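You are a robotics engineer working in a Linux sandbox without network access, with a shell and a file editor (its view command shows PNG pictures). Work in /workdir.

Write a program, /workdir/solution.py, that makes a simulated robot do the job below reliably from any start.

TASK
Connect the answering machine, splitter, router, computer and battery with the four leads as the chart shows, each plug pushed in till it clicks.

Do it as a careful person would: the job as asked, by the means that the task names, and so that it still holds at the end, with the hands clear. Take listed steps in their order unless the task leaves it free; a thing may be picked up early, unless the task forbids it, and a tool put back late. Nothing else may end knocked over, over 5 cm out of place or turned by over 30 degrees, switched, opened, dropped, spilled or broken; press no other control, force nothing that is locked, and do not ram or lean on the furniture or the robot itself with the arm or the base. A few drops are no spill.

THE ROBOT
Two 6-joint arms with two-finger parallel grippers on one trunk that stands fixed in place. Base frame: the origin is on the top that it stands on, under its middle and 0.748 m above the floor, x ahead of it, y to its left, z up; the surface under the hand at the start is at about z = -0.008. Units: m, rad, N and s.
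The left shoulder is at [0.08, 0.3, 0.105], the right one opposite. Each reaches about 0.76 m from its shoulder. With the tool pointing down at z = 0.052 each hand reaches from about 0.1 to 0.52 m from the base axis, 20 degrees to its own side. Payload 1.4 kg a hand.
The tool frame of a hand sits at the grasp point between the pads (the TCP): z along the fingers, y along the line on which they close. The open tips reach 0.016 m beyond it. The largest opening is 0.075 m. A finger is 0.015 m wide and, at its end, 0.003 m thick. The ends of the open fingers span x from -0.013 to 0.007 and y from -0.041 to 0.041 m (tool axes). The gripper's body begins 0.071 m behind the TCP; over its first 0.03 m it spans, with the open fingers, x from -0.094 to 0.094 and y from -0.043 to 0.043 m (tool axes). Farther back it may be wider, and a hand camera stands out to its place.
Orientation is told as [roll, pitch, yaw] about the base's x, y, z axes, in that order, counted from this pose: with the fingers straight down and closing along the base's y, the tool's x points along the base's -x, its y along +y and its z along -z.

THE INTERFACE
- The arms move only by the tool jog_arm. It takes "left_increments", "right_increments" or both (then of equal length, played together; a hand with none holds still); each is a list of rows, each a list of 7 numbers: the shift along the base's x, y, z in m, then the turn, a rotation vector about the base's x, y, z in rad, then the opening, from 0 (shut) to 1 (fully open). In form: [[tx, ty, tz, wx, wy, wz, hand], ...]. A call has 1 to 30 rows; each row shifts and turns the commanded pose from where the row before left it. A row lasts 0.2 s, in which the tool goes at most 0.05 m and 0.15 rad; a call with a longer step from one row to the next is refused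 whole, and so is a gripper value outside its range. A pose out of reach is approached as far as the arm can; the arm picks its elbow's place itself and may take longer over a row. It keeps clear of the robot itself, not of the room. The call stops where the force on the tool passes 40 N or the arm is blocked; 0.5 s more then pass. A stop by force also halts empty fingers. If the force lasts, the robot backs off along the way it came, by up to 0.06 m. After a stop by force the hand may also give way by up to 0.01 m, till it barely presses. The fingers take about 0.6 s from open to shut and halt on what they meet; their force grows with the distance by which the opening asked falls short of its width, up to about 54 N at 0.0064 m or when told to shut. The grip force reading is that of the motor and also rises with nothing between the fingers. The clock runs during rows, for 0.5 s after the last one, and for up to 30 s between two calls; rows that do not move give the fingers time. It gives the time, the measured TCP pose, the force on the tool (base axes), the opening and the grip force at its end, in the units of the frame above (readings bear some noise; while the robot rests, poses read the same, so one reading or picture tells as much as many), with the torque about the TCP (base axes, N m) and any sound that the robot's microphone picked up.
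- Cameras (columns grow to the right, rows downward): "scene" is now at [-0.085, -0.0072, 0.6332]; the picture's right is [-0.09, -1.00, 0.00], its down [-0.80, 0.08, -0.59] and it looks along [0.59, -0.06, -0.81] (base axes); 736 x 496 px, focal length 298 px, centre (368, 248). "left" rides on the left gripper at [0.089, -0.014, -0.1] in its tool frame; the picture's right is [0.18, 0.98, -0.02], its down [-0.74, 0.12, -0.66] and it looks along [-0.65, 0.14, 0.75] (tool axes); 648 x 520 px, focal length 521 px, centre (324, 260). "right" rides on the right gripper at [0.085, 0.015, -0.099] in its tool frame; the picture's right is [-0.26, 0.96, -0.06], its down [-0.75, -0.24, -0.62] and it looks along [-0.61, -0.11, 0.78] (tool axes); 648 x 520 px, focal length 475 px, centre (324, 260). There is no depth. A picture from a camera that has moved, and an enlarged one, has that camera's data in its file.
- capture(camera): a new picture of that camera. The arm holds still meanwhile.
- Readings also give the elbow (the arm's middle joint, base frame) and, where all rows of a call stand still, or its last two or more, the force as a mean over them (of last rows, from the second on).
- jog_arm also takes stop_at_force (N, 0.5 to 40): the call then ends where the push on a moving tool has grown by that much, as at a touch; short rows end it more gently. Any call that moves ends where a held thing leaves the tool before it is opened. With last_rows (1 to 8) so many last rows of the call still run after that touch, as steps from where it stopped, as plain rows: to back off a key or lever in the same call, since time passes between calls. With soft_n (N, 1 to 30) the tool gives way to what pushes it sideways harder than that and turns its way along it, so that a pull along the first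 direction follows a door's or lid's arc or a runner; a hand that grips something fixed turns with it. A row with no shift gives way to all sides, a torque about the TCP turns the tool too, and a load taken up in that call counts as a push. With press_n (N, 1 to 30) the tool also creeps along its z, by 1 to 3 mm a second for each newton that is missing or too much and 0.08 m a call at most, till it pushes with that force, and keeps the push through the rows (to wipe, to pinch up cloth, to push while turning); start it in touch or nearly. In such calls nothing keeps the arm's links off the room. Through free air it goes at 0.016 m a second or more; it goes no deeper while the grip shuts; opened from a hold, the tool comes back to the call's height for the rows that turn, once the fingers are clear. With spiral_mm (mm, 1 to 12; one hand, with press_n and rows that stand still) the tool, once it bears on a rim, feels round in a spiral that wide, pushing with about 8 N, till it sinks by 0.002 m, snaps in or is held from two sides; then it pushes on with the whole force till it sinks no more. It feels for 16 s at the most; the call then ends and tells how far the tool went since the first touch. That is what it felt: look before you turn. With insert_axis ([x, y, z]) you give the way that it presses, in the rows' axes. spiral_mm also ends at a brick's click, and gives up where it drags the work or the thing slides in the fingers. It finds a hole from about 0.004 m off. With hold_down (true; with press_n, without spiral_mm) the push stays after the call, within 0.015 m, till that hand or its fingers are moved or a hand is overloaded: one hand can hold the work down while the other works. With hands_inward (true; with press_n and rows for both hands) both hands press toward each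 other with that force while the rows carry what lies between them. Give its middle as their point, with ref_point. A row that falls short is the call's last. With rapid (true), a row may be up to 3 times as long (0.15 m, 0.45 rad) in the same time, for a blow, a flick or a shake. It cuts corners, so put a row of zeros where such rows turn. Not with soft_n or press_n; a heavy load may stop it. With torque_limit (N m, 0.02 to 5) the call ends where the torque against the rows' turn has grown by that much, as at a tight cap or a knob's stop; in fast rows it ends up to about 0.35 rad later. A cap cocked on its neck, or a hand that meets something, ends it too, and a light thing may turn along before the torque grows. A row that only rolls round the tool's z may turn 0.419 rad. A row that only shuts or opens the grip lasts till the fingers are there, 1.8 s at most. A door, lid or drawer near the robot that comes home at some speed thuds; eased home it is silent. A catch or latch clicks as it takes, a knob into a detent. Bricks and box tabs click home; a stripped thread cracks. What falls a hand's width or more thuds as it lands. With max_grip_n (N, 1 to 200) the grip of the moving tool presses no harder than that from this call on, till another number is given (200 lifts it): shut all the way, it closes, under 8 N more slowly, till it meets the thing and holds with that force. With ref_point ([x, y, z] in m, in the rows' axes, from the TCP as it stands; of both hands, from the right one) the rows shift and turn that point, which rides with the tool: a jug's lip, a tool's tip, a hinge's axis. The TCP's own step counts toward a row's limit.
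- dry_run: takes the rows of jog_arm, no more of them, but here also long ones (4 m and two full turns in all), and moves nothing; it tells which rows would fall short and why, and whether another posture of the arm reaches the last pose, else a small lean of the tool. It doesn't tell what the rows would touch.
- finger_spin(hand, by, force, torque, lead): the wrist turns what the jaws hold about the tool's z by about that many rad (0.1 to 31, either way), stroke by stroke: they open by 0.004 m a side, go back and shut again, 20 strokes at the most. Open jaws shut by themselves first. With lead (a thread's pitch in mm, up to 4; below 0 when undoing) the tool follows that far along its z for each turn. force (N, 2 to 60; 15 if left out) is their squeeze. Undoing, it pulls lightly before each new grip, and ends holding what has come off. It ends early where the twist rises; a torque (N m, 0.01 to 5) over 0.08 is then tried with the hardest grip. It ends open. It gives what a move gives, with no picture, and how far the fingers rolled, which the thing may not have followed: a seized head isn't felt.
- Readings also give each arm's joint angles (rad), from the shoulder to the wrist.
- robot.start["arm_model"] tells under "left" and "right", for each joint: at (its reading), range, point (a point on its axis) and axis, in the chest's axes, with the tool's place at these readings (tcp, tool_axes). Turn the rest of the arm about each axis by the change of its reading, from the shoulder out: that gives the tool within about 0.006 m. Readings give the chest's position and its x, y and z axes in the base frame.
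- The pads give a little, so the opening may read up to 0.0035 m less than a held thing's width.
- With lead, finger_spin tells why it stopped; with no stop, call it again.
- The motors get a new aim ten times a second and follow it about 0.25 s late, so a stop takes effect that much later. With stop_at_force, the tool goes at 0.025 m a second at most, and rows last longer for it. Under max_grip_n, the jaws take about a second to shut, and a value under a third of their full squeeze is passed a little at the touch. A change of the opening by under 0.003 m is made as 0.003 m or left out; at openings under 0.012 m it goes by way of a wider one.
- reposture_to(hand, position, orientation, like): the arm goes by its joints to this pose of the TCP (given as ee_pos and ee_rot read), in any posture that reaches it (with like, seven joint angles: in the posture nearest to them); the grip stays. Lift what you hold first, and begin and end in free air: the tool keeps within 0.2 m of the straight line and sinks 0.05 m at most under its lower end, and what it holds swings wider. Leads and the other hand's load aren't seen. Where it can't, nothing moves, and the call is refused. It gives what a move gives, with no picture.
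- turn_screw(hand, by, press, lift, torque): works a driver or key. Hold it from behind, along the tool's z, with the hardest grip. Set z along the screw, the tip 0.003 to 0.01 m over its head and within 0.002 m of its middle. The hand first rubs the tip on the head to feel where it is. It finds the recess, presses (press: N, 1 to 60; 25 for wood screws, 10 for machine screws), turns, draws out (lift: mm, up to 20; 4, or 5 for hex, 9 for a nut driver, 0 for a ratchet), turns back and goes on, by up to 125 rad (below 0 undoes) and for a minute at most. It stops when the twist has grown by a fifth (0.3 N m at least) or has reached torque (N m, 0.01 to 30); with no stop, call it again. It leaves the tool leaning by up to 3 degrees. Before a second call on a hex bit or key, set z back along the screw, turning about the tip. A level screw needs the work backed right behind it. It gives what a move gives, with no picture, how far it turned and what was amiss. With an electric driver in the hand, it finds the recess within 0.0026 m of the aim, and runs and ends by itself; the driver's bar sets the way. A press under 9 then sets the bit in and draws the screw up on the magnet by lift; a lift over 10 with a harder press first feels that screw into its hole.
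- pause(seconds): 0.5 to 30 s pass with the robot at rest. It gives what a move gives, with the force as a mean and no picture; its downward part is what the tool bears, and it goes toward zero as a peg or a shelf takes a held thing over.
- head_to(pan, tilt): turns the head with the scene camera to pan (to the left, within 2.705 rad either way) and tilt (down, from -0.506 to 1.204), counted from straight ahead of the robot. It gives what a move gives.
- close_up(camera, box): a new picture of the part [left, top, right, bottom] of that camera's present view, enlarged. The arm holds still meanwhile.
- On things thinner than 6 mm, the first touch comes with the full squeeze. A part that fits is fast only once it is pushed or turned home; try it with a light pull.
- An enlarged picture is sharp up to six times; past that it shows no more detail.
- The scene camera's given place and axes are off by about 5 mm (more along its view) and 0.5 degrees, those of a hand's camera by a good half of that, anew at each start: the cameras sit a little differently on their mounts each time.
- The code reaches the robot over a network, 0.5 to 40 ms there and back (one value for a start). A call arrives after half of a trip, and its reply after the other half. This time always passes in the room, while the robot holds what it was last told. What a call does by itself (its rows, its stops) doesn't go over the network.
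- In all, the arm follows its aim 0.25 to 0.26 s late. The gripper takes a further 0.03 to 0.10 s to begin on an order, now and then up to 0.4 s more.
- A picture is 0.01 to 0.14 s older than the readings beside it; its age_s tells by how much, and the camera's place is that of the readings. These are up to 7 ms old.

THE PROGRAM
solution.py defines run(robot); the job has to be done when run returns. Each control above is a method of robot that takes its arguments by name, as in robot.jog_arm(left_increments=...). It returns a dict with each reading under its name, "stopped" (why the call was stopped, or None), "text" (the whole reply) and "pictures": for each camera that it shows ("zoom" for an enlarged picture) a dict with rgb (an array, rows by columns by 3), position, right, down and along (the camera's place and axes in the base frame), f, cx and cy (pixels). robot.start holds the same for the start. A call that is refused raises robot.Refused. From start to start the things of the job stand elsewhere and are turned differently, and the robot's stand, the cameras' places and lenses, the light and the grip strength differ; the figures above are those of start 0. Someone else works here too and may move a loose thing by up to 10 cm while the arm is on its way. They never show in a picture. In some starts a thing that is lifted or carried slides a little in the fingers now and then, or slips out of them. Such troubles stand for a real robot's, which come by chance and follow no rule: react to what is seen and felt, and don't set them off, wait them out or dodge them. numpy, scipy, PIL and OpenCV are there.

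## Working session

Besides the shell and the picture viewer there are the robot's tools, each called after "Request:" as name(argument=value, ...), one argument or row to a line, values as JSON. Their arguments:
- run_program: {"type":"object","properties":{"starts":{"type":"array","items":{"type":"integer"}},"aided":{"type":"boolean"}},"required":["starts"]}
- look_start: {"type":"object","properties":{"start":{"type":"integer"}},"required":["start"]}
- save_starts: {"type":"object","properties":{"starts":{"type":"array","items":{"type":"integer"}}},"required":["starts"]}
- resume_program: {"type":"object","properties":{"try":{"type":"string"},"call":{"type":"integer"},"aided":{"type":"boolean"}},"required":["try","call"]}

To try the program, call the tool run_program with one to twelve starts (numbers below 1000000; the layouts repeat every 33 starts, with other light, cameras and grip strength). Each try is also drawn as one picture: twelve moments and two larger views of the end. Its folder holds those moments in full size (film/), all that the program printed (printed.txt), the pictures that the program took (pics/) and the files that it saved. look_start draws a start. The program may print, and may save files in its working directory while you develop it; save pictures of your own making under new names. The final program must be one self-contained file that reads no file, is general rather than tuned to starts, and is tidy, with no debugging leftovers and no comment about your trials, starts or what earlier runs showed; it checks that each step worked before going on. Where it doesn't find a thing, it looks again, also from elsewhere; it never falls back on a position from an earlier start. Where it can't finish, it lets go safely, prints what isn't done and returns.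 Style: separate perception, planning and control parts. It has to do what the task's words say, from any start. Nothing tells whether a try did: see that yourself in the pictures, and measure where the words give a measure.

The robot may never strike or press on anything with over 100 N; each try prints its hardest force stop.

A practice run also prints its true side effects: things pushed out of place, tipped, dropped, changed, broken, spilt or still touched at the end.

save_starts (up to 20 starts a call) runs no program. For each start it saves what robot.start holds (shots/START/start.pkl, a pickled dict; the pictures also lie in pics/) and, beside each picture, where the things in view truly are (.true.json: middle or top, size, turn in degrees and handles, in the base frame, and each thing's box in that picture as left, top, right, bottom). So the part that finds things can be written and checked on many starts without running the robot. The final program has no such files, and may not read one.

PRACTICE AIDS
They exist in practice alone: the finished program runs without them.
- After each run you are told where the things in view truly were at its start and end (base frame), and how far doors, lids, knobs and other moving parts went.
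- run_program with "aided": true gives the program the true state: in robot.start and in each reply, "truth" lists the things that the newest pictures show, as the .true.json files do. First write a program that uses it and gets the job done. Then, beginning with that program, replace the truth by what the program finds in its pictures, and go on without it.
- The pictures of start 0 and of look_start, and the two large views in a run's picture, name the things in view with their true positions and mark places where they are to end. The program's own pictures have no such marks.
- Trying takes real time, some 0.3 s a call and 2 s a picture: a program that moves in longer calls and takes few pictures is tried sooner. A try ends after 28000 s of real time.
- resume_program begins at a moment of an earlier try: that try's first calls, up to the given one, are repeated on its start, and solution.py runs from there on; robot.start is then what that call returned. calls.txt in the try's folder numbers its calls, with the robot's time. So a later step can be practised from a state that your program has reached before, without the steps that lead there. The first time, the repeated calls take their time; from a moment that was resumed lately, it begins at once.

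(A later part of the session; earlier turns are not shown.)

```bash
cd /workdir && cat src/8_job.py
```

```text
# ======================================================================================
# Control: taking a plug and pushing it home
# ======================================================================================

FIRST_PUSH, PUSHES = 9, (13, 17, 21, 25, 29)
ENTERED, SEATED = 1.7 * MM, 4.5 * MM
AIM = np.array([0, 0, 0.5 * MM])


class Thrust:
    """Presses with a held plug's tip, by aiming the springy arm beyond it.

    A stage is the tip's place from the socket's mouth, followed by the force, in the panel's axes.
    """

    ROW = np.array([1.5 * MM, 1.5 * MM, 1.5 * MM, 2.0, 1.8, 1.8])

    def __init__(self, arm, hold, socket):
        self.arm, self.tip = arm, transform(hold, (socket.kind.length, 0, 0))
        self.at_mouth = arm.reading_for(facing(socket, 0) @ inverse(hold))
        self.slacken()

    def slacken(self):
        self.aimed = self.arm.pose_read
        place = transform(self.aimed, self.tip) - transform(self.at_mouth, self.tip)
        self.stage = np.r_[self.arm.base[:3, :3] @ place, 0, 0, 0]

    def aim(self, stage):
        arm = self.arm
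        place, force = stage.reshape(2, 3) @ arm.base[:3, :3]
        angles = arm.chain.solve(frame(place) @ self.at_mouth, arm.angles)
        return self.aimed if angles is None else arm.chain.straining(angles, self.tip, force)

    def press(self, *stages):
        """Go through some stages; tells whether the arm kept up the push."""
        steps = []
        for stage in stages:
            count = 1 + int(np.abs((stage - self.stage) / self.ROW).max())
            for aim in map(self.aim, np.linspace(self.stage, stage, count + 1)[1:]):
                steps.append(difference(aim, self.aimed))
                self.aimed = aim
            self.stage = stage
        if self.arm.follow(steps + [np.zeros(6)]):
            self.slacken()
            return False
        return True

    def release(self):
        self.press(self.stage * (1, 1, 1, 0, 0, 0))
        self.arm.follow([difference(self.arm.pose_read, self.aimed) / 3] * 3)


def rubbing(place, vigour):
    """Stages that stroke a tip up and down over the rim while it wanders to both sides."""
    sideways = (0.0, 0.3, 0.6, 0.3, -0.1, -0.4, -0.7, -0.3)
    strokes = [np.r_[place, 2.5, vigour * y, vigour * 2.3 * (-1) ** k]
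               for k, y in enumerate(sideways)]
    return [np.r_[place, 2.5, 0, 0], *strokes, np.r_[place, 2.5, 0, 0]]


def rocking(place, force):
    """Stages that rock a tight plug a little while it is pushed."""
    return [np.r_[place, force, 3 * y, 3 * z] for y, z in [*SQUARE, (0, 0)]]


def calibrate(arm):
    """Let a hand find its own fingers, and then the panel from several sides."""
    arm.calibration = Calibration(arm.chain)
    arm.asked_opening = 0.045
    near = np.clip(arm.foot[1], -0.25, 0.25)
    sights, fingers_found = 0, False
    for x, inward, lean, yaw in ((-0.12, 0.15, 0.1, 0.0), (-0.07, 0.25, 0.45, 0.4),
                                 (-0.06, 0.05, 0.35, -0.2), (-0.07, 0.35, 0.4, 0.2),
                                 (-0.06, 0.15, 0.4, 0.5), (-0.06, -0.05, 0.4, 0.5)):
        pose = tool_pose((x, near - arm.side * inward, 0.105), lean, -arm.side * yaw)
        if arm.reaches(pose) and arm.can_visit(pose):
            arm.travel(pose)
            arm.jog([np.zeros(6)])
            fingers_found = fingers_found or arm.find_fingers()
            sights += fingers_found and arm.find_panel()
            if sights == 3:
                break
    arm.calibrated = sights >= 2
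    if not arm.calibrated:
        raise Setback(f"the {arm.hand} camera does not find the devices")


class Handling:
    """One plug's way from the table into its socket."""

    def __init__(self, step):
        self.step, self.arm, self.lead, self.socket = step, step.arm, step.plug.lead, step.socket
        self.hold, self.support = None, 1.0

    def spot(self):
        """Find the plug in the hand's picture, however it lies; gives its pose."""
        arm, wanted, to_tool = self.arm, self.step.plug, inverse(self.arm.pose)
        flat = level(wanted.pose)
        view = arm.look_at(to_tool @ flat, 2.0)

        def fit(guess, spread):
            return arm.fit_plug(view, self.lead, to_tool @ guess, twists(to_tool) @ spread)

        best = fit(flat, twists(flat @ PLUG_MIDDLE, (0.004, 0.003, 0.003), (0.15, 0.08, 0.05)))
        if best.support < 0.76:
            # A plug that is off the table lies nearer to the head than it seemed.
            ray = unit(wanted.survey.eye - flat[:3, 3])
            spread = np.c_[twists(flat @ PLUG_MIDDLE, 0.003, (0.2, 0.12, 0.1)), [*0.008 * ray, 0, 0, 0]]
            rolls = np.arange(-30, 31, 30) if self.socket.kind.round else np.arange(-60, 91, 30)
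            other = best_fit(fit(frame(0.006 * ray) @ tilted(flat, roll, pitch), spread)
                             for roll, pitch in grid(rolls * DEG, (-0.3, 0, 0.3)))
            best = other if other.score > max(best.score + 0.08, 0.55) else best
        plug = arm.pose @ best.pose
        if best.support < 0.45 or not (flat[2, 3] > 0.03
                                       or has_colour(wanted, view, arm.to_camera @ level(plug))):
            raise Setback(f"the {self.lead} plug is not where the head saw it")
        return plug

    def sink_to(self, plug, height):
        grasp = grasp_on(self.arm, self.lead, plug, self.step.grip)
        if grasp is None:
            raise Setback(f"there is no room for the hand at the {self.lead} plug")
        self.arm.settle(raised(grasp, height), MM)

    def home_in(self):
        """Bring the open fingers down around the plug; gives its pose in the tool frame."""
        arm = self.arm
        arm.asked_opening = JAW_GAP
        arm.travel(lookout(level(self.step.plug.pose) @ self.step.grip))
        arm.jog([np.zeros(6)])
        arm.find_panel()
        plug = self.spot()
        self.sink_to(plug, 0.016)
        guess = inverse(arm.pose) @ plug
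        fit = arm.fit_plug(arm.look_at(guess, 2.5), self.lead, guess,
                           twists(guess @ PLUG_MIDDLE, 1.5 * MM, (0.05, 0.03, 0.02)))
        if fit.support < 0.25:
            raise Setback(f"the {self.lead} plug has moved")
        plug = arm.pose @ fit.pose if fit.support > 0.42 else plug
        self.sink_to(plug, 0.0)
        return inverse(arm.pose) @ plug

    def take(self):
        arm, between = self.arm, self.step.grip @ self.home_in()
        if apart(between, np.eye(4)) > 0.007:
            raise Setback(f"the fingers did not get down around the {self.lead} plug")
        arm.grip(0.0)
        if arm.read("opening") < 0.008:
            raise Setback(f"the fingers missed the {self.lead} plug")
        (x, _, z), (roll, pitch) = (between @ PLUG_MIDDLE)[:3, 3], tilt(between)
        on_side = (abs(roll) > 25 * DEG and arm.read("opening") < PLUG_HEIGHT - 0.45 * MM
                   and not self.socket.kind.round)
        squared = tilted(frame((x, 0, z)) @ inverse(PLUG_MIDDLE), on_side * np.pi / 2, pitch)
        self.hold = inverse(self.step.grip) @ squared
        if not self.in_socket():
            arm.move(raised(arm.pose, 0.025), speed=0.05)
        self.check_hold()

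    def check_hold(self):
        """See how the plug sits in the fingers now."""
        arm = self.arm
        if arm.read("opening") < 0.008:
            raise Setback(f"the {self.lead} plug slipped out of the fingers")
        view = arm.look_at(self.hold, 3.0)
        spread = twists(self.hold @ PLUG_MIDDLE, (1.5 * MM, 0.5 * MM, MM), (0.02, 0.05, 0.015))
        fit = arm.fit_plug(view, self.lead, self.hold, spread)
        if fit.support < min(self.support - 0.06, 0.75):
            wider = [arm.fit_plug(view, self.lead, self.hold, spread * (k, 1, k, 1, 1.4 * k, 1))
                     for k in (2, 4)]
            fit = best_fit([fit._replace(score=fit.score + 0.03), *wider])
        if fit.support < 0.45:
            raise Setback(f"the {self.lead} plug does not show between the fingers")
        self.hold, self.support = fit.pose, fit.support

    def cover(self):
        return PLUGS[self.lead], self.arm.tool_in_camera @ self.hold, MM

    def tip(self, tool):
        """The held plug's tip, from the socket's mouth."""
        return transform(inverse(mouth(self.socket)) @ tool @ self.hold,
                         (self.socket.kind.length, 0, 0))

    def tip_seen(self):
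        arm = self.arm
        fit = arm.fit_panel(twists(arm.tool_in_camera, 2 * MM, DEG), [self.cover()])
        return self.tip(inverse(fit.pose) @ arm.tool_in_camera)

    def in_socket(self):
        tip = self.tip(self.arm.pose)
        return tip[0] > MM and np.linalg.norm(tip[1:]) < 0.005

    def line_up(self):
        """Set the plug's tip right before the socket."""
        arm, goal = self.arm, frame(AIM) @ facing(self.socket, 0.003)
        before = facing(self.socket, SOCKET_APPROACH) @ inverse(self.hold)
        if np.linalg.norm(self.tip(arm.pose)) < 0.025:
            arm.move(before, speed=0.03)
        else:
            arm.travel(before, speed=0.08)
        arm.jog([np.zeros(6)])
        for _ in range(4):
            if not arm.find_panel([self.cover()]):
                arm.calibrated = False
                raise Setback(f"the {arm.hand} camera does not find the socket")
            self.check_hold()
            miss = self.tip(arm.pose) - self.tip(goal @ inverse(self.hold))
            if np.all(np.abs(miss) < (0.002, 6e-4, 7e-4)):
                return
            arm.settle(goal @ inverse(self.hold), (0.0015, 4e-4, 5e-4))
        if np.linalg.norm(miss) > 0.005:
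            raise Setback(f"the {self.lead} plug is held back before {self.socket.label}")

    def feel_in(self, thrust):
        """Set the tip on the socket and rub it over the rim till it sinks; tells whether it did."""
        place = AIM + (1.5 * MM, 0, 0)
        touching = [np.r_[place, force, 0, 0] for force in (0, 0, 0, 1, 2)]
        for vigour in (0.0, 1.0, 1.3, 1.6):
            thrust.press(*(rubbing(place, vigour) if vigour else touching),
                         np.r_[place, FIRST_PUSH, 0, 0])
            tip = self.tip_seen()
            caught = vigour and tip[0] > -0.5 * MM and np.linalg.norm((tip - AIM)[1:]) < MM
            if tip[0] > ENTERED or caught:
                return True
            place = place + np.clip(AIM - tip, -MM, MM) * (0, 1, 1)
        return False

    def push_home(self, thrust, clicks):
        """Push harder step by step, till there are more clicks than those heard so far."""
        place = (self.socket.kind.length - 0.004, 0, 0)
        for force in PUSHES:
            stages = rocking(place, force) if force > 22 else [np.r_[place, force, 0, 0]]
            if (self.arm.link.clicks > clicks or self.arm.read("opening") < 0.008
                    or not thrust.press(*stages)):
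                break

    def plug_in(self):
        link, clicks = self.arm.link, self.arm.link.clicks
        for _ in range(4):
            if not self.in_socket():
                self.line_up()
            thrust = Thrust(self.arm, self.hold, self.socket)
            try:
                if self.feel_in(thrust):
                    self.push_home(thrust, clicks)
            finally:
                thrust.release()
            self.check_hold()
            if link.clicks > clicks and self.socket.kind.length - self.tip_seen()[0] < SEATED:
                return self.let_go()
        raise Setback(f"the {self.lead} plug does not go home in {self.socket.label}")

    def lay_down(self, anchors, way):
        place = resting_place(self.step, self.hold, anchors, way)
        if place is None:
            place = level(self.step.plug.pose) @ self.step.grip
        self.arm.travel(raised(place, 0.008), speed=0.08)
        self.arm.settle(place, 1.5 * MM, tries=3)
        self.let_go()

    def let_go(self):
        self.arm.grip(max(JAW_GAP, self.arm.read("opening") + 0.006))
        self.hold = None
        self.arm.move(self.arm.pose @ frame((0, 0, -0.025)), speed=0.05)


# ======================================================================================
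# The job
# ======================================================================================

WORK_AREA = ((-0.42, 0.07), (-0.6, 0.6))
# Where a hand waits while the head looks: its swing outward and its distance from its foot.
OUTWARD, INWARD, AHEAD, FAR_OUT = (1.6, 0.26), (-0.75, 0.40), (0.0, 0.26), (1.9, 0.34)
STANCES = ((OUTWARD, OUTWARD), (INWARD, OUTWARD), (OUTWARD, INWARD), (AHEAD, AHEAD),
           (FAR_OUT, FAR_OUT))
MOST_ROUNDS = 40


class Job:
    def __init__(self, robot):
        self.link = Link(robot)
        self.plugged, self.loose, self.steps = set(), [], []
        self.arms, self.head, self.base, self.table = [], None, None, None

    @property
    def free(self):
        return set(SOCKETS) - self.plugged

    def find_panel(self):
        """Turn the head to the devices, and find where the robot stands before them."""
        pan = self.link.readings["head pan, tilt"][0] / 2
        for turn in (0.0, 0.3, -0.3, 0.7, -0.7):
            self.link.act("head_to", pan=pan + turn, tilt=1.0)
            self.link.act("pause", seconds=0.5)
            view = self.link.look("scene")
            self.head = find_head(view, inverse(guess_panel(view)) @ view.stated)
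            if self.head is not None:
                panel = view.stated @ inverse(self.head)
                self.base = inverse(frame(panel[:3, 3], (0, 0, heading(panel))))
                self.table = Survey([view], self.head, ((-0.7, 0.4), (-1.1, 1.1)), 0.003).table()
                return
        raise Setback("the devices are not in sight")

    def clear_hands(self, stance=STANCES[0]):
        """Raise the hands and swing them aside, first the one that is most in the way."""
        for arm, spot in sorted(zip(self.arms, stance),
                                key=lambda pair: pair[0].side * pair[0].pose_read[1, 3]):
            arm.travel(stand_by(arm, *spot, self.table), speed=0.2)

    def survey(self, leads):
        """Look closely at all sockets, and at the table before those of some leads."""
        whole = self.link.look("scene")
        head = find_head(whole, self.head)
        self.head = self.head if head is None else head
        area = [(x, y, 0.0) for x, y in grid(np.linspace(-0.36, 0.06, 15), np.arange(-0.6, 0.6, 0.03))
                if any(abs(y - socket.y) < 0.3 for lead in leads for socket in CHART[lead])]
        area += [transform(mouth(socket), (0.03 * x - 0.02, 0.02 * y, 0))
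                 for socket in SOCKETS for x, y in SQUARE]
        unseen = whole.project(transform(inverse(self.head), area))
        unseen, views, zoom = unseen[whole.shows(unseen)], [whole], 1000 / whole.focal
        while len(unseen):
            covered = np.all(np.abs(unseen[:, None] - unseen) < whole.size / zoom / 2, axis=2)
            best = (covered @ (1 / covered.sum(axis=0) ** 2)).argmax()
            views.append(self.link.look_closely("scene", whole, unseen[best], zoom))
            unseen = unseen[~covered[best]]
        post = self.base[:3, 3] * (1, 1, 0) + np.c_[0.068 * circle(), [0.01] * 16]
        return Survey(views, self.head, WORK_AREA, 0.7 * MM,
                      [post] + [body for arm in self.arms for body in arm.bodies()])

    def check_sockets(self, survey):
        """Strike off plugs that have come loose; give those that stick in without being home."""
        for lead, socket in {(step.plug.lead, step.socket) for step in self.steps}:
            if survey.would_show(mouth(socket)):
                plug = survey.plug_in(lead, socket)
                if plug is None or apart(plug.pose, mouth(socket)) > 3.5 * MM:
                    self.plugged.discard(socket)
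                if plug is not None and socket in self.free:
                    yield plug

    def take_stock(self):
        """Find the loose plugs; while some are missing, the arms make way for another look."""
        def wanted(lead):
            return len(self.free & set(CHART[lead]))

        def missing():
            return [lead for lead in CHART if wanted(lead)
                    > sum(plug.lead == lead and plug.quality > 1.2 for plug in seen)]

        seen = []
        for stance in STANCES:
            self.clear_hands(stance)
            leads = missing()
            survey = self.survey(leads)
            if stance is STANCES[0]:
                seen += [plug for plug in self.loose if not survey.would_show(plug.pose)]
            seen += self.check_sockets(survey)
            seen = distinct(seen + [plug for lead in leads for plug in survey.loose_plugs(lead)])
            if not missing():
                break
        self.clear_hands()
        self.loose = [plug for lead in CHART
                      for plug in [plug for plug in seen if plug.lead == lead][:wanted(lead)]]

    def carry_out(self, step):
        arm, lead = step.arm, step.plug.lead
        self.steps.append(step._replace(plug=step.plug._replace(survey=None)))
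        self.loose = [plug for plug in self.loose if plug.lead != lead]
        handling = Handling(step)
        try:
            if not arm.calibrated:
                calibrate(arm)
            handling.take()
            if handling.in_socket() or can_plug(arm, handling.hold, step.socket):
                handling.plug_in()
                self.plugged.add(step.socket)
        finally:
            if (handling.hold is not None and arm.read("opening") > 0.002
                    and not handling.in_socket()):
                handling.lay_down([tail(mouth(end)) for end in self.plugged & set(CHART[lead])],
                                  (-1) ** sum(done.socket == step.socket for done in self.steps))
            elif arm.asked_opening == 0:
                handling.let_go()

    def work(self):
        self.find_panel()
        self.arms = [Arm(self.link, hand, self.base, self.plugged) for hand in HANDS]
        stuck = 0
        for _ in range(MOST_ROUNDS):
            try:
                self.take_stock()
                step = next_step(self.arms, self.loose, self.free, self.steps)
                stuck = 0 if step else stuck + 1
                if not self.free or stuck == 2:
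                    break
                if step:
                    self.carry_out(step)
            except Setback as setback:
                print(f"Trying again, as {setback}.")
        self.clear_hands()


def run(robot):
    job = Job(robot)
    try:
        job.work()
    except Setback as setback:
        print(f"Giving up, as {setback}.")
    for lead, pair in CHART.items():
        for socket in pair:
            if socket in job.free:
                print(f"Not done: the {lead} lead is not in {socket.label} of the {socket.device}.")
    if not job.free:
        print("All four leads are plugged in.")
```

```bash
cd /workdir && cat src/6_plan.py src/7_arm.py
```

```text
# ======================================================================================
# Planning: grips, routes and the order of work
# ======================================================================================

JAW_GAP = 0.021
LOW_ROUTE, HIGH_ROUTE = 0.08, 0.13
SOCKET_APPROACH = 0.012
FINGER_ENDS = grid((-0.008, 0.007), (-JAW_GAP / 2, JAW_GAP / 2), [0.016])
Step = namedtuple("Step", "arm plug socket grip")


def grip_pose(lean, behind, yaw=0.0, roll=0.0):
    """The tool in a plug's frame: fingertips level with its underside, behind its shoulder."""
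    tool = frame(turn=(roll, 0, 0)) @ tool_pose((0, 0, 0), lean, yaw)
    tips = transform(tool, FINGER_ENDS)
    x, y, z = tips.mean(axis=0)
    rise = -PLUG_HEIGHT / 2 - tips[:, 2].min()
    return frame((-behind - x, -y - (z + rise) * np.tan(roll), rise)) @ tool


# Only a hand that leans forward keeps off the devices at a socket.  With the other grips a plug
# is first laid where it can be taken like that.
PLUGGING_GRIPS = [grip_pose(0.5, 0.0165), grip_pose(0.42, 0.020), grip_pose(0.6, 0.0145)]
SHIFTING_GRIPS = ([grip_pose(lean, 0.014, yaw)
                   for lean, yaw in grid((0.25, 0.0, 0.5, -0.25, -0.5), (0.0, np.pi))]
                  + [grip_pose(lean, 0.014, yaw, roll)
                     for lean, yaw, roll in grid((0.3, 0.0), (0.0, np.pi), (-0.35, 0.35))])


def hand_points():
    """Points on the edges of the gripper and its camera, in the tool frame."""
    parts = gripper_shape(JAW_GAP).solids[:-1] + [
        box((-0.094, 0.007), (-0.05, 0.05), (-0.11, -0.06)),
        box((0.075, 0.11), (-0.03, 0.03), (-0.125, -0.09))]
    ends = np.concatenate([solid.corners[solid.ends] for solid in parts])
    return np.linspace(ends[:, 0], ends[:, 1], 12).reshape(-1, 3)


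HAND_POINTS = hand_points()


def room_for_hand(tool):
    """The hand's distance from the panel."""
    points = transform(tool, HAND_POINTS)
    near = points[(points[:, 0] > BOARD[0][0] - 0.03) & (points[:, 2] < 0.12)]
    return PANEL.clearance(near).min(initial=0.03)


def palm_height(tool):
    """How far the hand's body and camera are above the leads on the table."""
    return transform(tool, HAND_POINTS[HAND_POINTS[:, 2] < -0.05])[:, 2].min() - 0.02


def hand_fits(tool, margin=0.0):
    return palm_height(tool) > 0 and room_for_hand(tool) > margin


def above(tool, floor):
    """The tool raised, if need be, till its fingertips are clear of a floor."""
    return raised(tool, max(0.0, floor - transform(tool, FINGER_ENDS)[:, 2].min()))


def grasp_on(arm, lead, plug, grip):
    """The tool's pose to take a plug, following its tilt as far as there is room; or None."""
    roll, pitch = tilt(plug)
    if abs(roll) > 60 * DEG:
        roll -= np.sign(roll) * np.pi / 2
    floor = min(transform(plug, solid.corners)[:, 2].min() for solid in PLUGS[lead].solids)
    for share in (1.0, 0.5, 0.0):
        tool = above(tilted(plug, share * np.clip(roll, -0.42, 0.42), share * pitch) @ grip, floor)
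        if hand_fits(tool, -MM) and (share == 0 or arm.reaches(tool)):
            return tool
    return None


def sweep(start, goal, foot):
    """Poses from a start to a goal that keep off the arm's foot and don't wind up its wrist."""
    ends = np.array([start[:3, 3], goal[:3, 3]])
    places = np.linspace(*ends, 9)
    outward = places[:, :2] - foot[:2]
    radii = np.linalg.norm(outward, axis=1)
    radii = np.maximum(radii, np.minimum(np.linspace(radii[0], radii[-1], 9), 0.24))
    places[:, :2] = foot[:2] + unit(outward) * radii[:, None]
    swings = np.arctan2(outward[:, 1], outward[:, 0])
    attitudes = np.array([attitude(start), attitude(goal)])
    attitudes[:, 1] = wrap(attitudes[:, 1] - swings[[0, -1]])
    return [tool_pose(place, lean, yaw + swing, roll)
            for place, swing, (lean, yaw, roll) in zip(places, swings, np.linspace(*attitudes, 9))]


def route(start, goal, foot):
    """Poses that lead up, across and down to a goal."""
    for height in (LOW_ROUTE, HIGH_ROUTE):
        ends = [raised(pose, max(0.0, height - pose[2, 3])) for pose in (start, goal)]
        across = sweep(*ends, foot)
        if min(map(room_for_hand, across)) > 0.012:
            break
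    return across + [goal]


def lookout(grasp):
    """The pose over a grasp from which the hand's camera sees the whole plug."""
    lean, yaw, _ = attitude(grasp)
    pose = tool_pose(grasp[:3, 3] + (0, 0, 0.045), min(lean, 0.3), yaw)
    return pose if room_for_hand(pose) > 0.008 else raised(grasp, 0.035)


def facing(socket, gap):
    """A plug with its tip that far before a socket."""
    return mouth(socket) @ frame((-socket.kind.length - gap, 0, 0))


def tail(plug):
    return transform(plug, (-PLUG_LENGTH - BOOT_LENGTH - 0.02, 0, 0))


def can_plug(arm, hold, socket, via=()):
    """Whether an arm gets a plug, held like that, home in a socket."""
    home, before = mouth(socket) @ inverse(hold), facing(socket, SOCKET_APPROACH) @ inverse(hold)
    return (hand_fits(home, -1.5 * MM) and arm.reaches(home) and arm.reaches(before)
            and arm.can_visit(*via, before))


def pair_up(plugs, sockets):
    """Give a lead's loose plugs its free sockets, so that its ends don't cross."""
    nearest = [(plug, min(sockets, key=lambda socket: apart(plug.pose, mouth(socket))))
               for plug in plugs]
    half_in = [(plug, socket) for plug, socket in nearest if apart(plug.pose, mouth(socket)) < 0.02]
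    if half_in or len(plugs) < 2:
        return half_in or nearest
    leftward = (plugs[0].pose + plugs[1].pose)[:3, 1] + (0, 1, 0)
    return list(zip(sorted(plugs, key=lambda plug: leftward @ tail(plug.pose)),
                    sorted(sockets, key=lambda socket: socket.y)))


def crowding(plug):
    """How much lies where the fingers come down beside a plug."""
    survey = plug.survey
    beside = grid(np.linspace(-0.028, -0.002, 14), (-0.014, -0.012, -0.01, 0.01, 0.012, 0.014), [0])
    own = PLUGS[plug.lead].hides(transform(inverse(plug.pose), survey.eye), beside, 2 * MM)
    return (survey.at(survey.clutter, transform(plug.pose, beside)) & ~own).mean()


def drawback(plug, socket, plugs):
    """What speaks against taking this plug next: above all, that its lead would bury others."""
    ys = [other.y for other in CHART[plug.lead]]
    cost = 6 * crowding(plug) + 4 * max(0.0, 1.35 - plug.quality)
    for other in plugs:
        x, y, _ = (other.pose @ PLUG_MIDDLE)[:3, 3]
        if other.lead != plug.lead:
            cost += 0.5 * (x > -0.17 and min(ys) - 0.03 < y < max(ys) + 0.03)
            cost += 2 * np.exp(-((y - socket.y) / 0.045) ** 2) * np.clip((x + 0.13) / 0.06, 0, 1)
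        elif other is not plug:
            cost += 0.3 + 2 * np.linalg.norm(tail(other.pose) - tail(mouth(socket)))
    return cost


def next_step(arms, plugs, free, failures):
    """The best plug, socket, hand and grip to go on with; or None."""
    options = []
    for lead, sockets in CHART.items():
        own = [plug for plug in plugs if plug.lead == lead]
        for plug, socket in pair_up(own, [socket for socket in sockets if socket in free]):
            failed = [step for step in failures if apart(step.plug.pose, plug.pose) < 0.012]
            base = drawback(plug, socket, plugs) + 2 * len(failed)
            for arm, (rank, grip) in itertools.product(
                    arms, enumerate(PLUGGING_GRIPS + SHIFTING_GRIPS)):
                direct = rank < len(PLUGGING_GRIPS)
                again = sum(step.arm is arm and step.grip is grip for step in failed)
                cost = (base + 0.03 * rank + 0.8 * (not direct) + again
                        + 0.5 * np.linalg.norm(mouth(socket)[:3, 3] - arm.foot))
                options.append((cost, direct, Step(arm, plug, socket, grip)))
    for _, direct, step in sorted(options, key=lambda option: option[0]):
        arm, grasp = step.arm, level(step.plug.pose) @ step.grip
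        if hand_fits(grasp, MM) and arm.reaches(grasp) and arm.reaches(lookout(grasp)):
            via = lookout(grasp), grasp
            if (can_plug(arm, inverse(step.grip), step.socket, via) if direct
                    else arm.can_visit(*via)):
                return step
    return None


def resting_place(step, hold, anchors, way):
    """The tool's pose to lay a held plug down, as nearly before its socket as may be; or None.

    The lead stays slack to its `anchors`.  A plug that is held on its side is tipped over, to
    the left or right as `way` says, so far that it settles upright.
    """
    arm, survey, was = step.arm, step.plug.survey, step.plug.pose
    roll, pitch = tilt(step.grip @ hold)
    hold = inverse(step.grip) @ tilted(step.grip @ hold, way * 58 * DEG * (abs(roll) > 45 * DEG),
                                       pitch)
    others = survey.clutter & ~ndimage.binary_dilation(survey.colours[step.plug.lead], iterations=3)
    plot = grid(np.linspace(-0.045, 0.015, 13), np.linspace(-0.018, 0.018, 10), [-0.003])
    ideal = lying(-0.052, step.socket.y, 0.0)
    options = []
    for x, y, yaw in grid(np.arange(-0.045, -0.3, -0.015), np.arange(-0.3, 0.31, 0.015),
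                          np.arange(-120, 121, 20) * DEG):
        plug = lying(x, step.socket.y + y, yaw)
        slack = all(np.linalg.norm(tail(plug) - end) < max(0.23, np.linalg.norm(tail(was) - end))
                    for end in anchors)
        if slack:
            options.append((apart(plug, ideal) + 0.4 * apart(plug, was) + 0.1 * abs(yaw)
                            + survey.at(others, transform(plug, plot)).mean(), plug))
    for _, plug in sorted(options, key=lambda option: option[0]):
        tool = above(plug @ inverse(hold), 0.0)
        tool = raised(tool, max(0.0, -palm_height(tool)) + MM)
        if arm.reaches(tool) and hand_fits(tool, 0.003) and arm.can_visit(tool):
            return tool
    return None


def stand_by(arm, swing, radius, table):
    """The hand raised and swung outward, but not beyond the table's top or the devices."""
    def place(angle, reach):
        return transform(frame(arm.foot * (1, 1, 0), (0, 0, angle)), (reach, 0, HIGH_ROUTE))

    angle = ahead = heading(arm.base)
    for farther in ahead + arm.side * np.linspace(0, swing, 12):
        if swing > 0 and table.clearance(place(farther, radius + 0.08)) > 0.02:
            break
        angle = farther
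    while swing < 0 and place(angle, radius)[0] > 0.03:
        radius -= 0.01
    return tool_pose(place(angle, radius), 0.3, angle)


# ======================================================================================
# Control: one arm with its camera
# ======================================================================================


class Setback(Exception):
    """A step did not work; the job takes stock and tries again."""


class Link:
    """The robot, with its newest readings and a count of the clicks that it has heard."""

    def __init__(self, robot):
        self.robot = robot
        self.readings = robot.start
        self.clicks = 0

    def call(self, control, **arguments):
        try:
            reply = getattr(self.robot, control)(**arguments)
        except self.robot.Refused as refusal:
            raise Setback(f"{control} was refused: {refusal}") from refusal
        self.clicks += any(word in str(reply.get("heard")) for word in ("snap", "click"))
        return reply

    def act(self, control, **arguments):
        self.readings = self.call(control, **arguments)
        return self.readings

    def look(self, camera):
        return View.of(self.call("capture", camera=camera)["pictures"][camera])

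    def look_closely(self, camera, whole, middle, zoom):
        """An enlarged picture around a pixel of the camera's whole view."""
        half = whole.size / zoom / 2
        middle = np.clip(middle, half, whole.size - half)
        window = [int(round(side)) for side in np.r_[middle - half, middle + half]]
        return View.of(self.call("close_up", camera=camera, box=window)["pictures"]["zoom"])


class Arm:
    """Moves a hand to true poses in the panel frame, and learns its errors from the panel."""

    def __init__(self, link, hand, base, plugged):
        self.link, self.hand, self.side = link, hand, HANDS[hand]
        self.base, self.plugged = base, plugged
        self.chain = Chain(link.robot.start, hand)
        self.foot = transform(base, self.chain.points[0])
        self.calibration = Calibration(self.chain)
        self.calibrated = False
        self.asked_opening = min(self.read("opening"), FULL_OPENING)
        self.whole_view = link.look(hand)
        self.tool_in_camera = inverse(self.whole_view.stated) @ self.pose_read

    def read(self, name):
        return self.link.readings[f"{self.hand}_{name}"]

    @property
    def angles(self):
        return np.array(self.read("joint angles"))[JOINTS]

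    @property
    def pose_read(self):
        roll, pitch, yaw = self.read("ee_rot")
        return tool_pose(self.read("ee_pos"), -pitch, yaw, roll)

    @property
    def pose(self):
        return self.base @ self.pose_read @ self.calibration.error(self.angles)

    @property
    def to_camera(self):
        return self.tool_in_camera @ inverse(self.pose)

    def reading_for(self, goal):
        """What the motors will read with the hand truly at a goal."""
        reading = inverse(self.base) @ goal @ inverse(self.calibration.error(self.angles))
        for _ in range(2):
            angles = self.chain.solve(reading)
            if angles is None:
                break
            reading = inverse(self.base) @ goal @ inverse(self.calibration.error(angles))
        return reading

    def reaches(self, goal):
        """Whether a pose is well within the joints' ranges, with the camera off the foot."""
        camera = goal @ inverse(self.tool_in_camera)
        outward = goal[:3, 3] - self.foot
        if (np.linalg.norm(camera[:3, 3] - self.foot) < 0.088
                or abs(wrap(attitude(goal)[1] - np.arctan2(outward[1], outward[0]))) > 2.3):
            return False
        return self.chain.solve(self.reading_for(goal), margin=4 * DEG) is not None

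    def rows(self, steps):
        return {f"{self.hand}_increments":
                [[*map(float, step), self.asked_opening / FULL_OPENING] for step in steps]}

    def can_visit(self, *goals):
        """Ask the robot whether it gets to some poses, one after the other."""
        poses = [self.pose]
        for goal in goals:
            poses += route(poses[-1], goal, self.foot)[:-1:2] + [goal]
        readings = [self.pose_read, *map(self.reading_for, poses[1:])]
        steps = map(difference, readings[1:], readings)
        return "fall short" not in self.link.call("dry_run", **self.rows(steps))["text"]

    def jog(self, steps, **options):
        before = self.pose_read
        reply = self.link.act("jog_arm", **self.rows(steps), **options)
        self.calibration.moved(difference(self.pose_read, before))
        return reply

    def follow(self, steps):
        """Take any number of steps; gives the reason if the arm was stopped."""
        for first in range(0, len(steps), 30):
            if reason := self.jog(steps[first:first + 30])["stopped"]:
                return reason
        return None

    def move(self, *goals, speed=0.15):
        """Go through some poses, in straight lines."""
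        steps, at = [], self.pose_read
        for reading in map(self.reading_for, goals):
            way = difference(reading, at)
            count = 1 + int(max(np.linalg.norm(way[:3]) / (0.2 * speed),
                                np.linalg.norm(way[3:]) / 0.13))
            steps += [way / count] * count
            at = reading
        if reason := self.follow(steps):
            raise Setback(f"the {self.hand} arm was stopped: {reason}")

    def travel(self, goal, speed=0.15):
        if np.linalg.norm(difference(goal, self.pose) * (1, 1, 1, 0.2, 0.2, 0.2)) > 0.008:
            self.move(*route(self.pose, goal, self.foot), speed=speed)

    def settle(self, goal, tolerance, tries=6):
        """Work off what friction leaves between the hand and a goal; stop if it is held back."""
        reading, start, asked = self.reading_for(goal), self.pose_read, np.zeros(6)
        for _ in range(tries):
            miss = difference(reading, self.pose_read)
            if (np.all(np.abs(self.base[:3, :3] @ miss[:3]) < tolerance)
                    and np.linalg.norm(miss[3:]) < 0.8 * DEG):
                return
            count = 1 + int(max(np.linalg.norm(miss[:3]) / 0.006, np.linalg.norm(miss[3:]) / 0.06))
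            step = miss * (0.8 if count == 1 else 1.0)
            reply = self.jog([step / count] * count + [np.zeros(6)])
            if reply["stopped"]:
                raise Setback(f"the {self.hand} arm was stopped: {reply['stopped']}")
            asked += step
            strain = asked - difference(self.pose_read, start)
            if np.linalg.norm(strain[:3]) > 0.007:
                self.jog([-strain / (count + 1)] * count)
                return

    def grip(self, opening):
        self.asked_opening = opening
        return self.jog([np.zeros(6)] * 2)

    def bodies(self):
        """The corners of convex bodies that hold the arm and the plate that it stands on."""
        plate = (self.chain.points[0] + grid((-0.09, 0.048), (-0.117, 0.117), [0])) * (1, 1, 0)
        limbs = [transform(self.base, limb) for limb in self.chain.bodies(self.angles)]
        return limbs + [transform(self.base, plate) * (1, 1, 0) + (0, 0, 0.004)]

    def fingers(self, margin=1.2 * MM):
        """The gripper, as something that covers part of the hand's pictures."""
        return gripper_shape(self.read("opening")), self.tool_in_camera, margin

    def find_fingers(self):
        """Measure how the camera sits on the hand, from the fingers' outline."""
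        view = self.link.look(self.hand)
        guess = inverse(view.stated) @ self.pose_read
        roots = Shape([box((-0.1, 0.02), (-0.1, 0.1), (-0.12, -0.045))]), guess, 0
        fit = Matcher(view, gripper_shape(self.read("opening")), guess,
                      twists(np.eye(4), 3 * MM, 0.25 * DEG), [roots]).best()
        if fit.support > 0.6:
            self.tool_in_camera = fit.pose
        return fit.support > 0.6

    def fit_panel(self, spread, covers):
        plugs = plugs_in(self.plugged), self.to_camera, 1.5 * MM
        return Matcher(self.link.look(self.hand), PANEL, self.to_camera, spread,
                       [self.fingers(), plugs, *covers]).best()

    def find_panel(self, covers=()):
        """Correct the calibration by where the panel shows; tells whether it did."""
        fit = self.fit_panel(-twists(self.tool_in_camera) @ self.calibration.spread(self.angles),
                             covers)
        found = fit.support > 0.45 and fit.count > 100
        if found:
            self.calibration.observe(self.angles, fit.offset, fit.information / 10)
        return found

    def look_at(self, plug, zoom):
        """An enlarged picture of a plug's place, which is given in the tool frame."""
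        middle = self.whole_view.project((self.tool_in_camera @ plug @ PLUG_MIDDLE)[:3, 3])
        return self.link.look_closely(self.hand, self.whole_view, middle, zoom)

    def fit_plug(self, view, lead, guess, spread):
        """Fit a plug near a guess; guess, spread and the fit's pose are in the tool frame."""
        fit = Matcher(view, PLUGS[lead], self.tool_in_camera @ guess,
                      twists(self.tool_in_camera) @ spread,
                      [self.fingers(0.3 * MM), (PANEL, self.to_camera, 0)]).best()
        return fit._replace(pose=inverse(self.tool_in_camera) @ fit.pose)
```

```bash
cd /workdir && cat src/4_scene.py; cat hooks.py; cat anom.sh lg.sh; cat ed.py
```

```text
# ======================================================================================
# Perception: the panel and the leads, from the head
# ======================================================================================


def panel_swatches():
    """Points on and around the panel with their expected brightness and warmth."""
    swatches = []
    for device in DEVICES.values():
        warmth = 0.4 if device is DEVICES["splitter"] else 0.0
        for y in device.middle + device.width * np.linspace(-0.42, 0.42, 5):
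            places = [(0, y, 0.03)] + [(k * device.depth, y, device.top) for k in (0.05, 0.35, 0.9)]
            swatches += [(*place, device.shade, warmth) for place in places]
    for y in np.linspace(*BOARD[1], 26)[1:-1]:
        swatches += [(-0.013, y, BOARD[2][1], np.nan, 1.0), (-0.04, y, 0.0, np.nan, -1.0)]
    return np.hsplit(np.array(swatches), (3, 4))


def correlation(rows, pattern):
    rows, pattern = rows - rows.mean(axis=1, keepdims=True), pattern - pattern.mean()
    return rows @ unit(pattern) / np.sqrt((rows ** 2).sum(axis=1) + 9 * len(pattern))


def guess_panel(view):
    """The panel's rough pose in the base frame, from its pattern of light and dark boxes."""
    points, shade, warmth = panel_swatches()
    boxes = ~np.isnan(shade[:, 0])
    to_camera = inverse(view.stated)
    ys = np.arange(-0.6, 0.6, 0.012)
    sideways = np.outer(ys, to_camera[:3, 1])
    found = []
    for x, yaw in grid(np.arange(0.25, 0.65, 0.008), np.arange(-60, 61, 2) * DEG):
        turned = transform(to_camera @ frame((x, 0, 0), (0, 0, yaw)), points)
        seen = view.sample(view.channels, view.project(turned + sideways[:, None]))
        worth = (correlation(seen[:, boxes, 0], shade[boxes, 0])
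                 + correlation(seen[..., 1], warmth[:, 0]))
        found.append((worth.max(), frame((x, ys[worth.argmax()], 0), (0, 0, yaw))))
    return max(found, key=lambda pair: pair[0])[1]


def find_head(view, guess):
    """The head camera's pose in the panel frame, near a guess; or None."""
    panel = inverse(guess)
    fit = Matcher(view, PANEL, panel, twists(panel, 0.008, (0.01, 0.01, 0.02))).best()
    return inverse(fit.pose) if fit.support > 0.45 else None


# The neutral leads: their range of brightness, and that brightness plus the contrast of a plug's
# body to its nose.
BRIGHTNESS = {"white": (-0.45, np.inf), "grey": (-1.03, -0.32), "black": (-np.inf, -1.03)}
LIGHTNESS = {"white": 0.05, "grey": -1.08, "black": -2.2}
NEUTRAL_HUE = np.array([-0.07, -0.01])
YELLOW_WARMTH = 0.6
Plug = namedtuple("Plug", "lead pose quality survey")


def tones_of(rgb):
    """Logarithmic brightness, warmth and greenness."""
    return np.log(rgb + 8) @ np.float32([[1 / 3, 1 / 3, 1 / 3], [1, 0, -1], [-0.5, 1, -0.5]]).T


def top_faces(kind):
    """Points on top of a plug's body and of its nose."""
    return (grid(np.linspace(-0.024, -0.002, 9), (-0.004, 0, 0.004), [PLUG_HEIGHT / 2]),
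            grid(np.linspace(0.004, kind.length - MM, 4), np.linspace(-0.3, 0.3, 3) * kind.nose[0],
                 [kind.nose[1] / 2]))


def off_colour(lead, body, nose, light):
    """By how much another lead suits the tones of a plug's body and nose better than this one."""
    if lead == "yellow" or body[1] > YELLOW_WARMTH:
        return float((lead == "yellow") != (body[1] > YELLOW_WARMTH))
    misses = {name: abs(2 * body[0] - nose[0] - light - value) for name, value in LIGHTNESS.items()}
    return misses[lead] - min(misses.values())


def has_colour(plug, view, pose):
    """Whether the plug at a pose in a hand's picture has the colour of the one that is wanted."""
    def tone(points):
        pixels = view.project(transform(pose, points))
        return np.median(tones_of(view.sample(view.rgb, pixels[None])[0]), axis=0)

    body, nose = map(tone, top_faces(CHART[plug.lead][0].kind))
    table = tone(grid(np.linspace(-0.04, 0, 9), (-0.03, -0.02, 0.02, 0.03), [-PLUG_HEIGHT / 2]))
    return off_colour(plug.lead, body, nose, table[0] - plug.survey.table_tone[0]) < 0.45


class Survey:
    """The table, redrawn from the head's pictures as if it looked straight down."""

    def __init__(self, views, head, extent, pixel, covers=()):
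        """`covers` holds the corners of convex bodies that stand in the way."""
        (near, far), (right, left) = extent
        self.eye, self.pixel = head[:3, 3], pixel
        size = int((left - right) / pixel), int((far - near) / pixel)
        self.view = View(np.zeros((*size[::-1], 3), np.float32), self.eye[2] / pixel,
                         np.array([left - self.eye[1], far - self.eye[0]]) / pixel,
                         frame(self.eye, -np.eye(3)[[1, 0, 2]]))
        self.to_camera = inverse(self.view.stated)
        unbend = head[:3, :3].T @ self.view.stated[:3, :3] @ np.linalg.inv(self.view.lens)
        for view in views:
            cv2.warpPerspective(view.rgb, view.lens @ unbend, size, self.view.rgb,
                                cv2.INTER_LINEAR | cv2.WARP_INVERSE_MAP, cv2.BORDER_TRANSPARENT)
        in_sight = np.uint8(self.view.rgb.any(axis=2))
        for corners in covers:
            self.paint(in_sight, corners, 0)
        self.in_sight = in_sight > 0

    def pixels(self, points):
        return self.view.project(transform(self.to_camera, points))

    def places(self, pixels, height):
        """The points at a height that show at some pixels."""
        return transform(self.view.stated, self.view.rays(pixels) * (self.eye[2] - height))

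    def at(self, image, points):
        pixels = np.clip(np.rint(self.pixels(points)), 0, self.view.size - 1).astype(int)
        return image[pixels[..., 1], pixels[..., 0]]

    def paint(self, image, corners, value):
        outline = np.int32(np.clip(self.pixels(corners), -2e4, 2e4).round())
        cv2.fillConvexPoly(image, cv2.convexHull(outline), value)

    def wider_than(self, mask, width):
        disc = cv2.getStructuringElement(cv2.MORPH_ELLIPSE, [int(width / self.pixel) | 1] * 2)
        return cv2.morphologyEx(np.uint8(mask), cv2.MORPH_OPEN, disc) > 0

    @cached_property
    def tones(self):
        """The picture's tones against those of the router's white top."""
        tones = tones_of(cv2.GaussianBlur(self.view.rgb, (0, 0), 1.0))
        router = DEVICES["router"]
        top = grid((0.008, 0.045), router.middle + np.linspace(-0.06, 0.06, 30), [router.top])
        white = self.at(tones, top)
        return tones - np.median(white[white[:, 0] >= np.percentile(white[:, 0], 60)], axis=0)

    @cached_property
    def table_tone(self):
        front = grid(np.linspace(-0.2, -0.04, 12), np.linspace(-0.35, 0.35, 40), [0])
        return np.median(self.at(self.tones, front[self.at(self.in_sight, front)]), axis=0)

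    @cached_property
    def bare(self):
        """Where the table itself shows."""
        hue = self.table_tone[1:] - NEUTRAL_HUE
        return self.in_sight & ((self.tones[..., 1:] - NEUTRAL_HUE) @ hue > 0.45 * hue @ hue)

    def table(self):
        """The space over the table's top."""
        alike = np.linalg.norm(self.tones[..., 1:] - self.table_tone[1:], axis=2) < 0.13
        parts, _ = ndimage.label(self.wider_than(alike & self.in_sight, 0.02))
        front = grid(np.linspace(-0.3, 0.1, 20), np.linspace(-0.5, 0.5, 50), [0])
        top = np.isin(parts, self.at(parts, front)) & (parts > 0)
        rim = self.places(cv2.convexHull(cv2.findNonZero(np.uint8(top)))[:, 0], 0.0)
        return Solid(np.r_[rim - (0, 0, 1), rim + (0, 0, 1)])

    @cached_property
    def light(self):
        """How much brighter than usual the table is around each place."""
        window, bare = [int(0.09 / self.pixel)] * 2, np.float32(self.bare)
        return (cv2.blur(bare * (self.tones[..., 0] - self.table_tone[0]), window)
                / (cv2.blur(bare, window) + 0.1))

    @cached_property
    def colours(self):
        """Where each lead's colour shows."""
        brightness, warmth = self.tones[..., 0] - self.light, self.tones[..., 1]
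        neutral = self.in_sight & ~self.bare & (warmth < 0.25)
        colours = {lead: neutral & (low < brightness) & (brightness < high)
                   for lead, (low, high) in BRIGHTNESS.items()}
        board = np.zeros(warmth.shape, np.uint8)
        self.paint(board, box(*BOARD).corners - (0.002, 0, 0), 1)
        ledge = self.at(warmth, grid([-0.015], np.linspace(*BOARD[1], 100), [BOARD[2][1]]))
        return colours | {"yellow": self.in_sight & (warmth > np.where(
            board, np.median(ledge) + 0.2, YELLOW_WARMTH))}

    @cached_property
    def clutter(self):
        """Where something other than the table shows."""
        return self.wider_than(~self.bare, 0.003)

    def likeness(self, lead, pose, shifts):
        """How much the colours look like a plug at a pose, for each of some shifts."""
        kind, shape, colours = CHART[lead][0].kind, PLUGS[lead], self.colours
        eye = transform(inverse(pose), self.eye)
        near = grid(np.arange(-0.034, 0.024, 0.003), np.arange(-0.018, 0.019, 0.003), [0])
        rim = near[shape.hides(eye, near, 4.5 * MM) & ~shape.hides(eye, near, 1.5 * MM)]
        top, nose = top_faces(kind)
        boot = grid(np.linspace(-0.040, -0.029, 6), [0], [0.002])

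        def share(image, points):
            return self.at(image, transform(pose, points) + shifts[:, None]).mean(axis=1)

        tip = share(colours["white"], nose) + (kind is not PHONE) * share(colours["grey"], nose)
        return (0.35 * share(colours[lead], top) + 0.15 * share(colours[lead], boot)
                + 0.2 * np.minimum(tip, 1) + 0.3 * (1 - 1.5 * share(colours[lead], rim)))

    def guesses(self, lead):
        """Poses at which the lead's colour has a plug's form, with their likeness."""
        free = np.uint8(self.colours[lead] & ~self.wider_than(self.colours[lead], 0.035))
        for device in DEVICES.values():
            self.paint(free, device_box(device).corners, 0)
        blobs, _ = ndimage.label(cv2.GaussianBlur(np.float32(free), (0, 0), 0.003 / self.pixel)
                                 > 0.78)
        for label, window in enumerate(ndimage.find_objects(blobs), 1):
            pixels = 2 * np.argwhere(blobs[window][::2, ::2] == label) + [w.start for w in window]
            if not 4 < len(pixels) < 1500:
                continue
            middles = self.places(pixels[:, ::-1], PLUG_HEIGHT)
            poses = [frame(middles[0], (0, 0, yaw)) @ frame((PLUG_LENGTH / 2, 0, -PLUG_HEIGHT / 2))
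                     for yaw in np.arange(0, 360, 12) * DEG]
            worth = np.array([self.likeness(lead, pose, middles - middles[0]) for pose in poses])
            while worth.max() > 0.6:
                turn, place = np.unravel_index(worth.argmax(), worth.shape)
                yield frame(middles[place] - middles[0]) @ poses[turn], worth.max()
                worth[:, np.linalg.norm(middles - middles[place], axis=1) < 0.014] = 0

    def refine(self, lead, pose, shifts, turns):
        guess = self.to_camera @ pose
        view = self.view.around(self.pixels(pose[:3, 3]), int(0.055 / self.pixel))
        fit = Matcher(view, PLUGS[lead], guess, twists(guess @ PLUG_MIDDLE, shifts, turns),
                      [(PANEL, self.to_camera, 0)], spacing=1.5).best()
        return self.view.stated @ fit.pose, fit.support

    def loose_plugs(self, lead):
        for guess, likeness in sorted(self.guesses(lead), key=lambda pair: -pair[1])[:5]:
            pose, support = self.refine(lead, guess, (1.5 * MM, 1.5 * MM, 0.3 * MM),
                                        (0.1, 0.03, 0.1))
            body, nose = (np.median(self.at(self.tones, transform(pose, face)), axis=0)
                          for face in top_faces(CHART[lead][0].kind))
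            doubt = off_colour(lead, body, nose, self.at(self.light, pose[:3, 3]))
            yield Plug(lead, pose, likeness + support / 2 - min(doubt / 2, 0.2), self)

    def would_show(self, plug):
        """Whether the place of a plug is in sight."""
        outline = grid(np.linspace(-0.04, 0.015, 6), (-0.01, 0.01), [0])
        return self.at(self.in_sight, transform(plug, outline)).all()

    def plug_in(self, lead, socket):
        """The plug that sticks in a socket, or None if the hole shows."""
        view, home = self.view.around(self.pixels(mouth(socket)[:3, 3]), 60), mouth(socket)
        hole = Matcher(view, Shape([], hole_loops(socket)), self.to_camera,
                       twists(self.to_camera @ home, 0.3 * MM, 0.001), spacing=1.0)
        if hole.settle(np.zeros(6)).support > 0.63:
            return None
        pose, support = self.refine(lead, home @ frame((-2 * MM, 0, 0)),
                                    (3 * MM, 0.3 * MM, 0.2 * MM), (0.01, 0.02, 0.02))
        return Plug(lead, pose if support > 0.5 else home, 1.5, self)


def distinct(plugs):
    """The likeliest plugs, no two of them in one place."""
    kept = []
    for plug in sorted(plugs, key=lambda plug: -plug.quality):
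        if plug.quality > 1.05 and all(apart(plug.pose, other.pose) > 0.013 for other in kept):
            kept.append(plug)
    return kept


"""dev only: logs calls and fits, saves overlays"""
import sys,os,cv2,time,numpy as np,sol,viz,dev
from sol import *
np.set_printoptions(precision=1,suppress=True,linewidth=220)
LOG=None
def log(*a): print(*a,file=LOG)
def fmt(T):
    return f"{T[:3,3]*1000} {Rotation.from_matrix(T[:3,:3]).as_euler('xyz',degrees=True)}"
J=[1,92,cv2.IMWRITE_JPEG_SAMPLING_FACTOR,cv2.IMWRITE_JPEG_SAMPLING_FACTOR_444]
def after(owner,name):
    def deco(g):
        if not hasattr(owner,name): return
        f=getattr(owner,name)
        def w(*a,**k):
            r=f(*a,**k); g(r,*a,**k); return r
        setattr(owner,name,w)
    return deco
def install(robot):
    global LOG
    LOG=open('log.txt','w',buffering=1); sys.stdout=LOG; os.makedirs('dbg',exist_ok=True)
    rec=dev.Rec(robot); top={}
    @after(Arm,'jog')
    def _(r,s,steps,**o):
        h=s.hand
        ex={k:v for k,v in r.items() if not k.startswith(('left_','right_','left joints','right joints','chest','head','text','truth','pict','time_s','stops so','stopped in')) and v is not None}
        log(f"   #{rec.n} {r['time_s']} {h[0]} d{np.sum(steps,0)[:3]*1000}",fmt(s.pose@frame(turn=FINGERS_DOWN)),'F',np.array(r[h+'_force']),'op',round(r[h+'_opening']*1000,1),o or '',ex or '')
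    @after(Matcher,'best')
    def _(f,s,*a,**k):
        name='panel' if s.shape is PANEL else 'grip' if len(s.shape.solids)==5 else 'plug'
        if s.view.size[0]<400: return
        if name=='plug':
            if top.get(rec.n,-1)>=f.support: return
            top[rec.n]=f.support
        log(f"  fit#{rec.n} {name} sup {f.support:.2f} n {f.count} off {f.offset}")
        crop=None; up=1
        if name=='plug':
            c=transform(f.pose,(-.012,0,0)); r=0.03*s.view.focal/c[2]; crop=(*np.clip(s.view.project(c),0,s.view.size-1),r); up=150/r
        cv2.imwrite(f'dbg/{rec.n:04d}_{name}.jpg',viz.draw(s.view,[(s.shape,f.pose,s.covers)],up=up,crop=crop,flip=s.view.size[0]!=736 or name=='plug',text=f'{rec.n} {f.support:.2f}'),J)
    surveys=[]
    @after(Job,'survey')
    def _(r,*a,**k): surveys[:]=[r]
    @after(sol,'distinct')
    def _(r,plugs):
        S=surveys[-1]
        log(f' seen#{rec.n}',' '.join(f'{p.lead[0]}:{p.quality:.2f}:{np.median(p.survey.at(p.survey.tones,transform(p.pose,top_faces(PHONE)[0]))[:,0]):.2f}' for p in r))
        cv2.imwrite(f'dbg/{rec.n:04d}_top.jpg',viz.draw(View(S.view.rgb*(.6+.4*S.in_sight[...,None]),S.view.focal,S.view.centre,S.view.stated),[(PLUGS[p.lead],S.to_camera@p.pose,(),(0,0,255)) for p in r],flip=False,text=str(rec.n),agree=False),J)
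    @after(sol,'next_step')
    def _(r,*a,**k):
        log(f'STEP#{rec.n} cpu {time.process_time():.0f}',r and (r.arm.hand,r.plug.lead,r.socket.label,fmt(r.plug.pose),'grip',attitude(r.grip)[:2].round(2).tolist()))
    @after(Handling,'check_hold')
    def _(r,s,*a,**k): log(' hold',fmt(s.step.grip@s.hold),'at',fmt(inverse(facing(s.socket,0))@s.arm.pose@s.hold))
    @after(Handling,'home_in')
    def _(r,s): log(' hold0',fmt(s.step.grip@r),'plug',fmt(s.arm.pose@r))
    @after(Handling,'tip_seen')
    def _(r,s): log(' tip',*(r*1000).round(1))
    @after(Handling,'line_up')
    def _(r,s): log(' lined')
    @after(Handling,'plug_in')
    def _(r,s,*a): log('PLUGGED')
    @after(sol,'resting_place')
    def _(r,step,hold,*a): log('LAY',None if r is None else fmt(r@hold))
    @after(Link,'call')
    def _(r,s,c,**k):
        if c=='dry_run' and 'short' in r['text']: log('  dry',r['text'][:130])
    return rec
#!/bin/bash
python3 /workdir/summ.py "$@" | grep -vE '^#[0-9]+ . . [A-Z]+ [-0-9,]+( g[-0-9.,]+)?: L [0-9] @(1?[0-9]) [0-9]+ OK( S)+d* *$|^( S)+d* *$'
#!/bin/bash
# lg.sh run step lines
grep -A$3 "STEP#$2 " runs/$1/log.txt | sed -E 's/ +/ /g; s/\[ /[/g; s/ \]/]/g; s/ off .*//' | cut -c1-150 | tail -n +${4:-1}
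def sub(f,a,b):
    import glob
    f=glob.glob(f'/workdir/src/{f}_*')[0] if isinstance(f,int) else f
    s=open(f).read(); assert s.count(a)==1,(f,a,s.count(a)); open(f,'w').write(s.replace(a,b))
def between(f,a,b,new):
    import glob
    f=glob.glob(f'/workdir/src/{f}_*')[0] if isinstance(f,int) else f
    s=open(f).read(); assert s.count(a)==1,(f,a,s.count(a)); i=s.index(a); j=s.index(b,i+1) if b else len(s); open(f,'w').write(s[:i]+new+s[j:])
```

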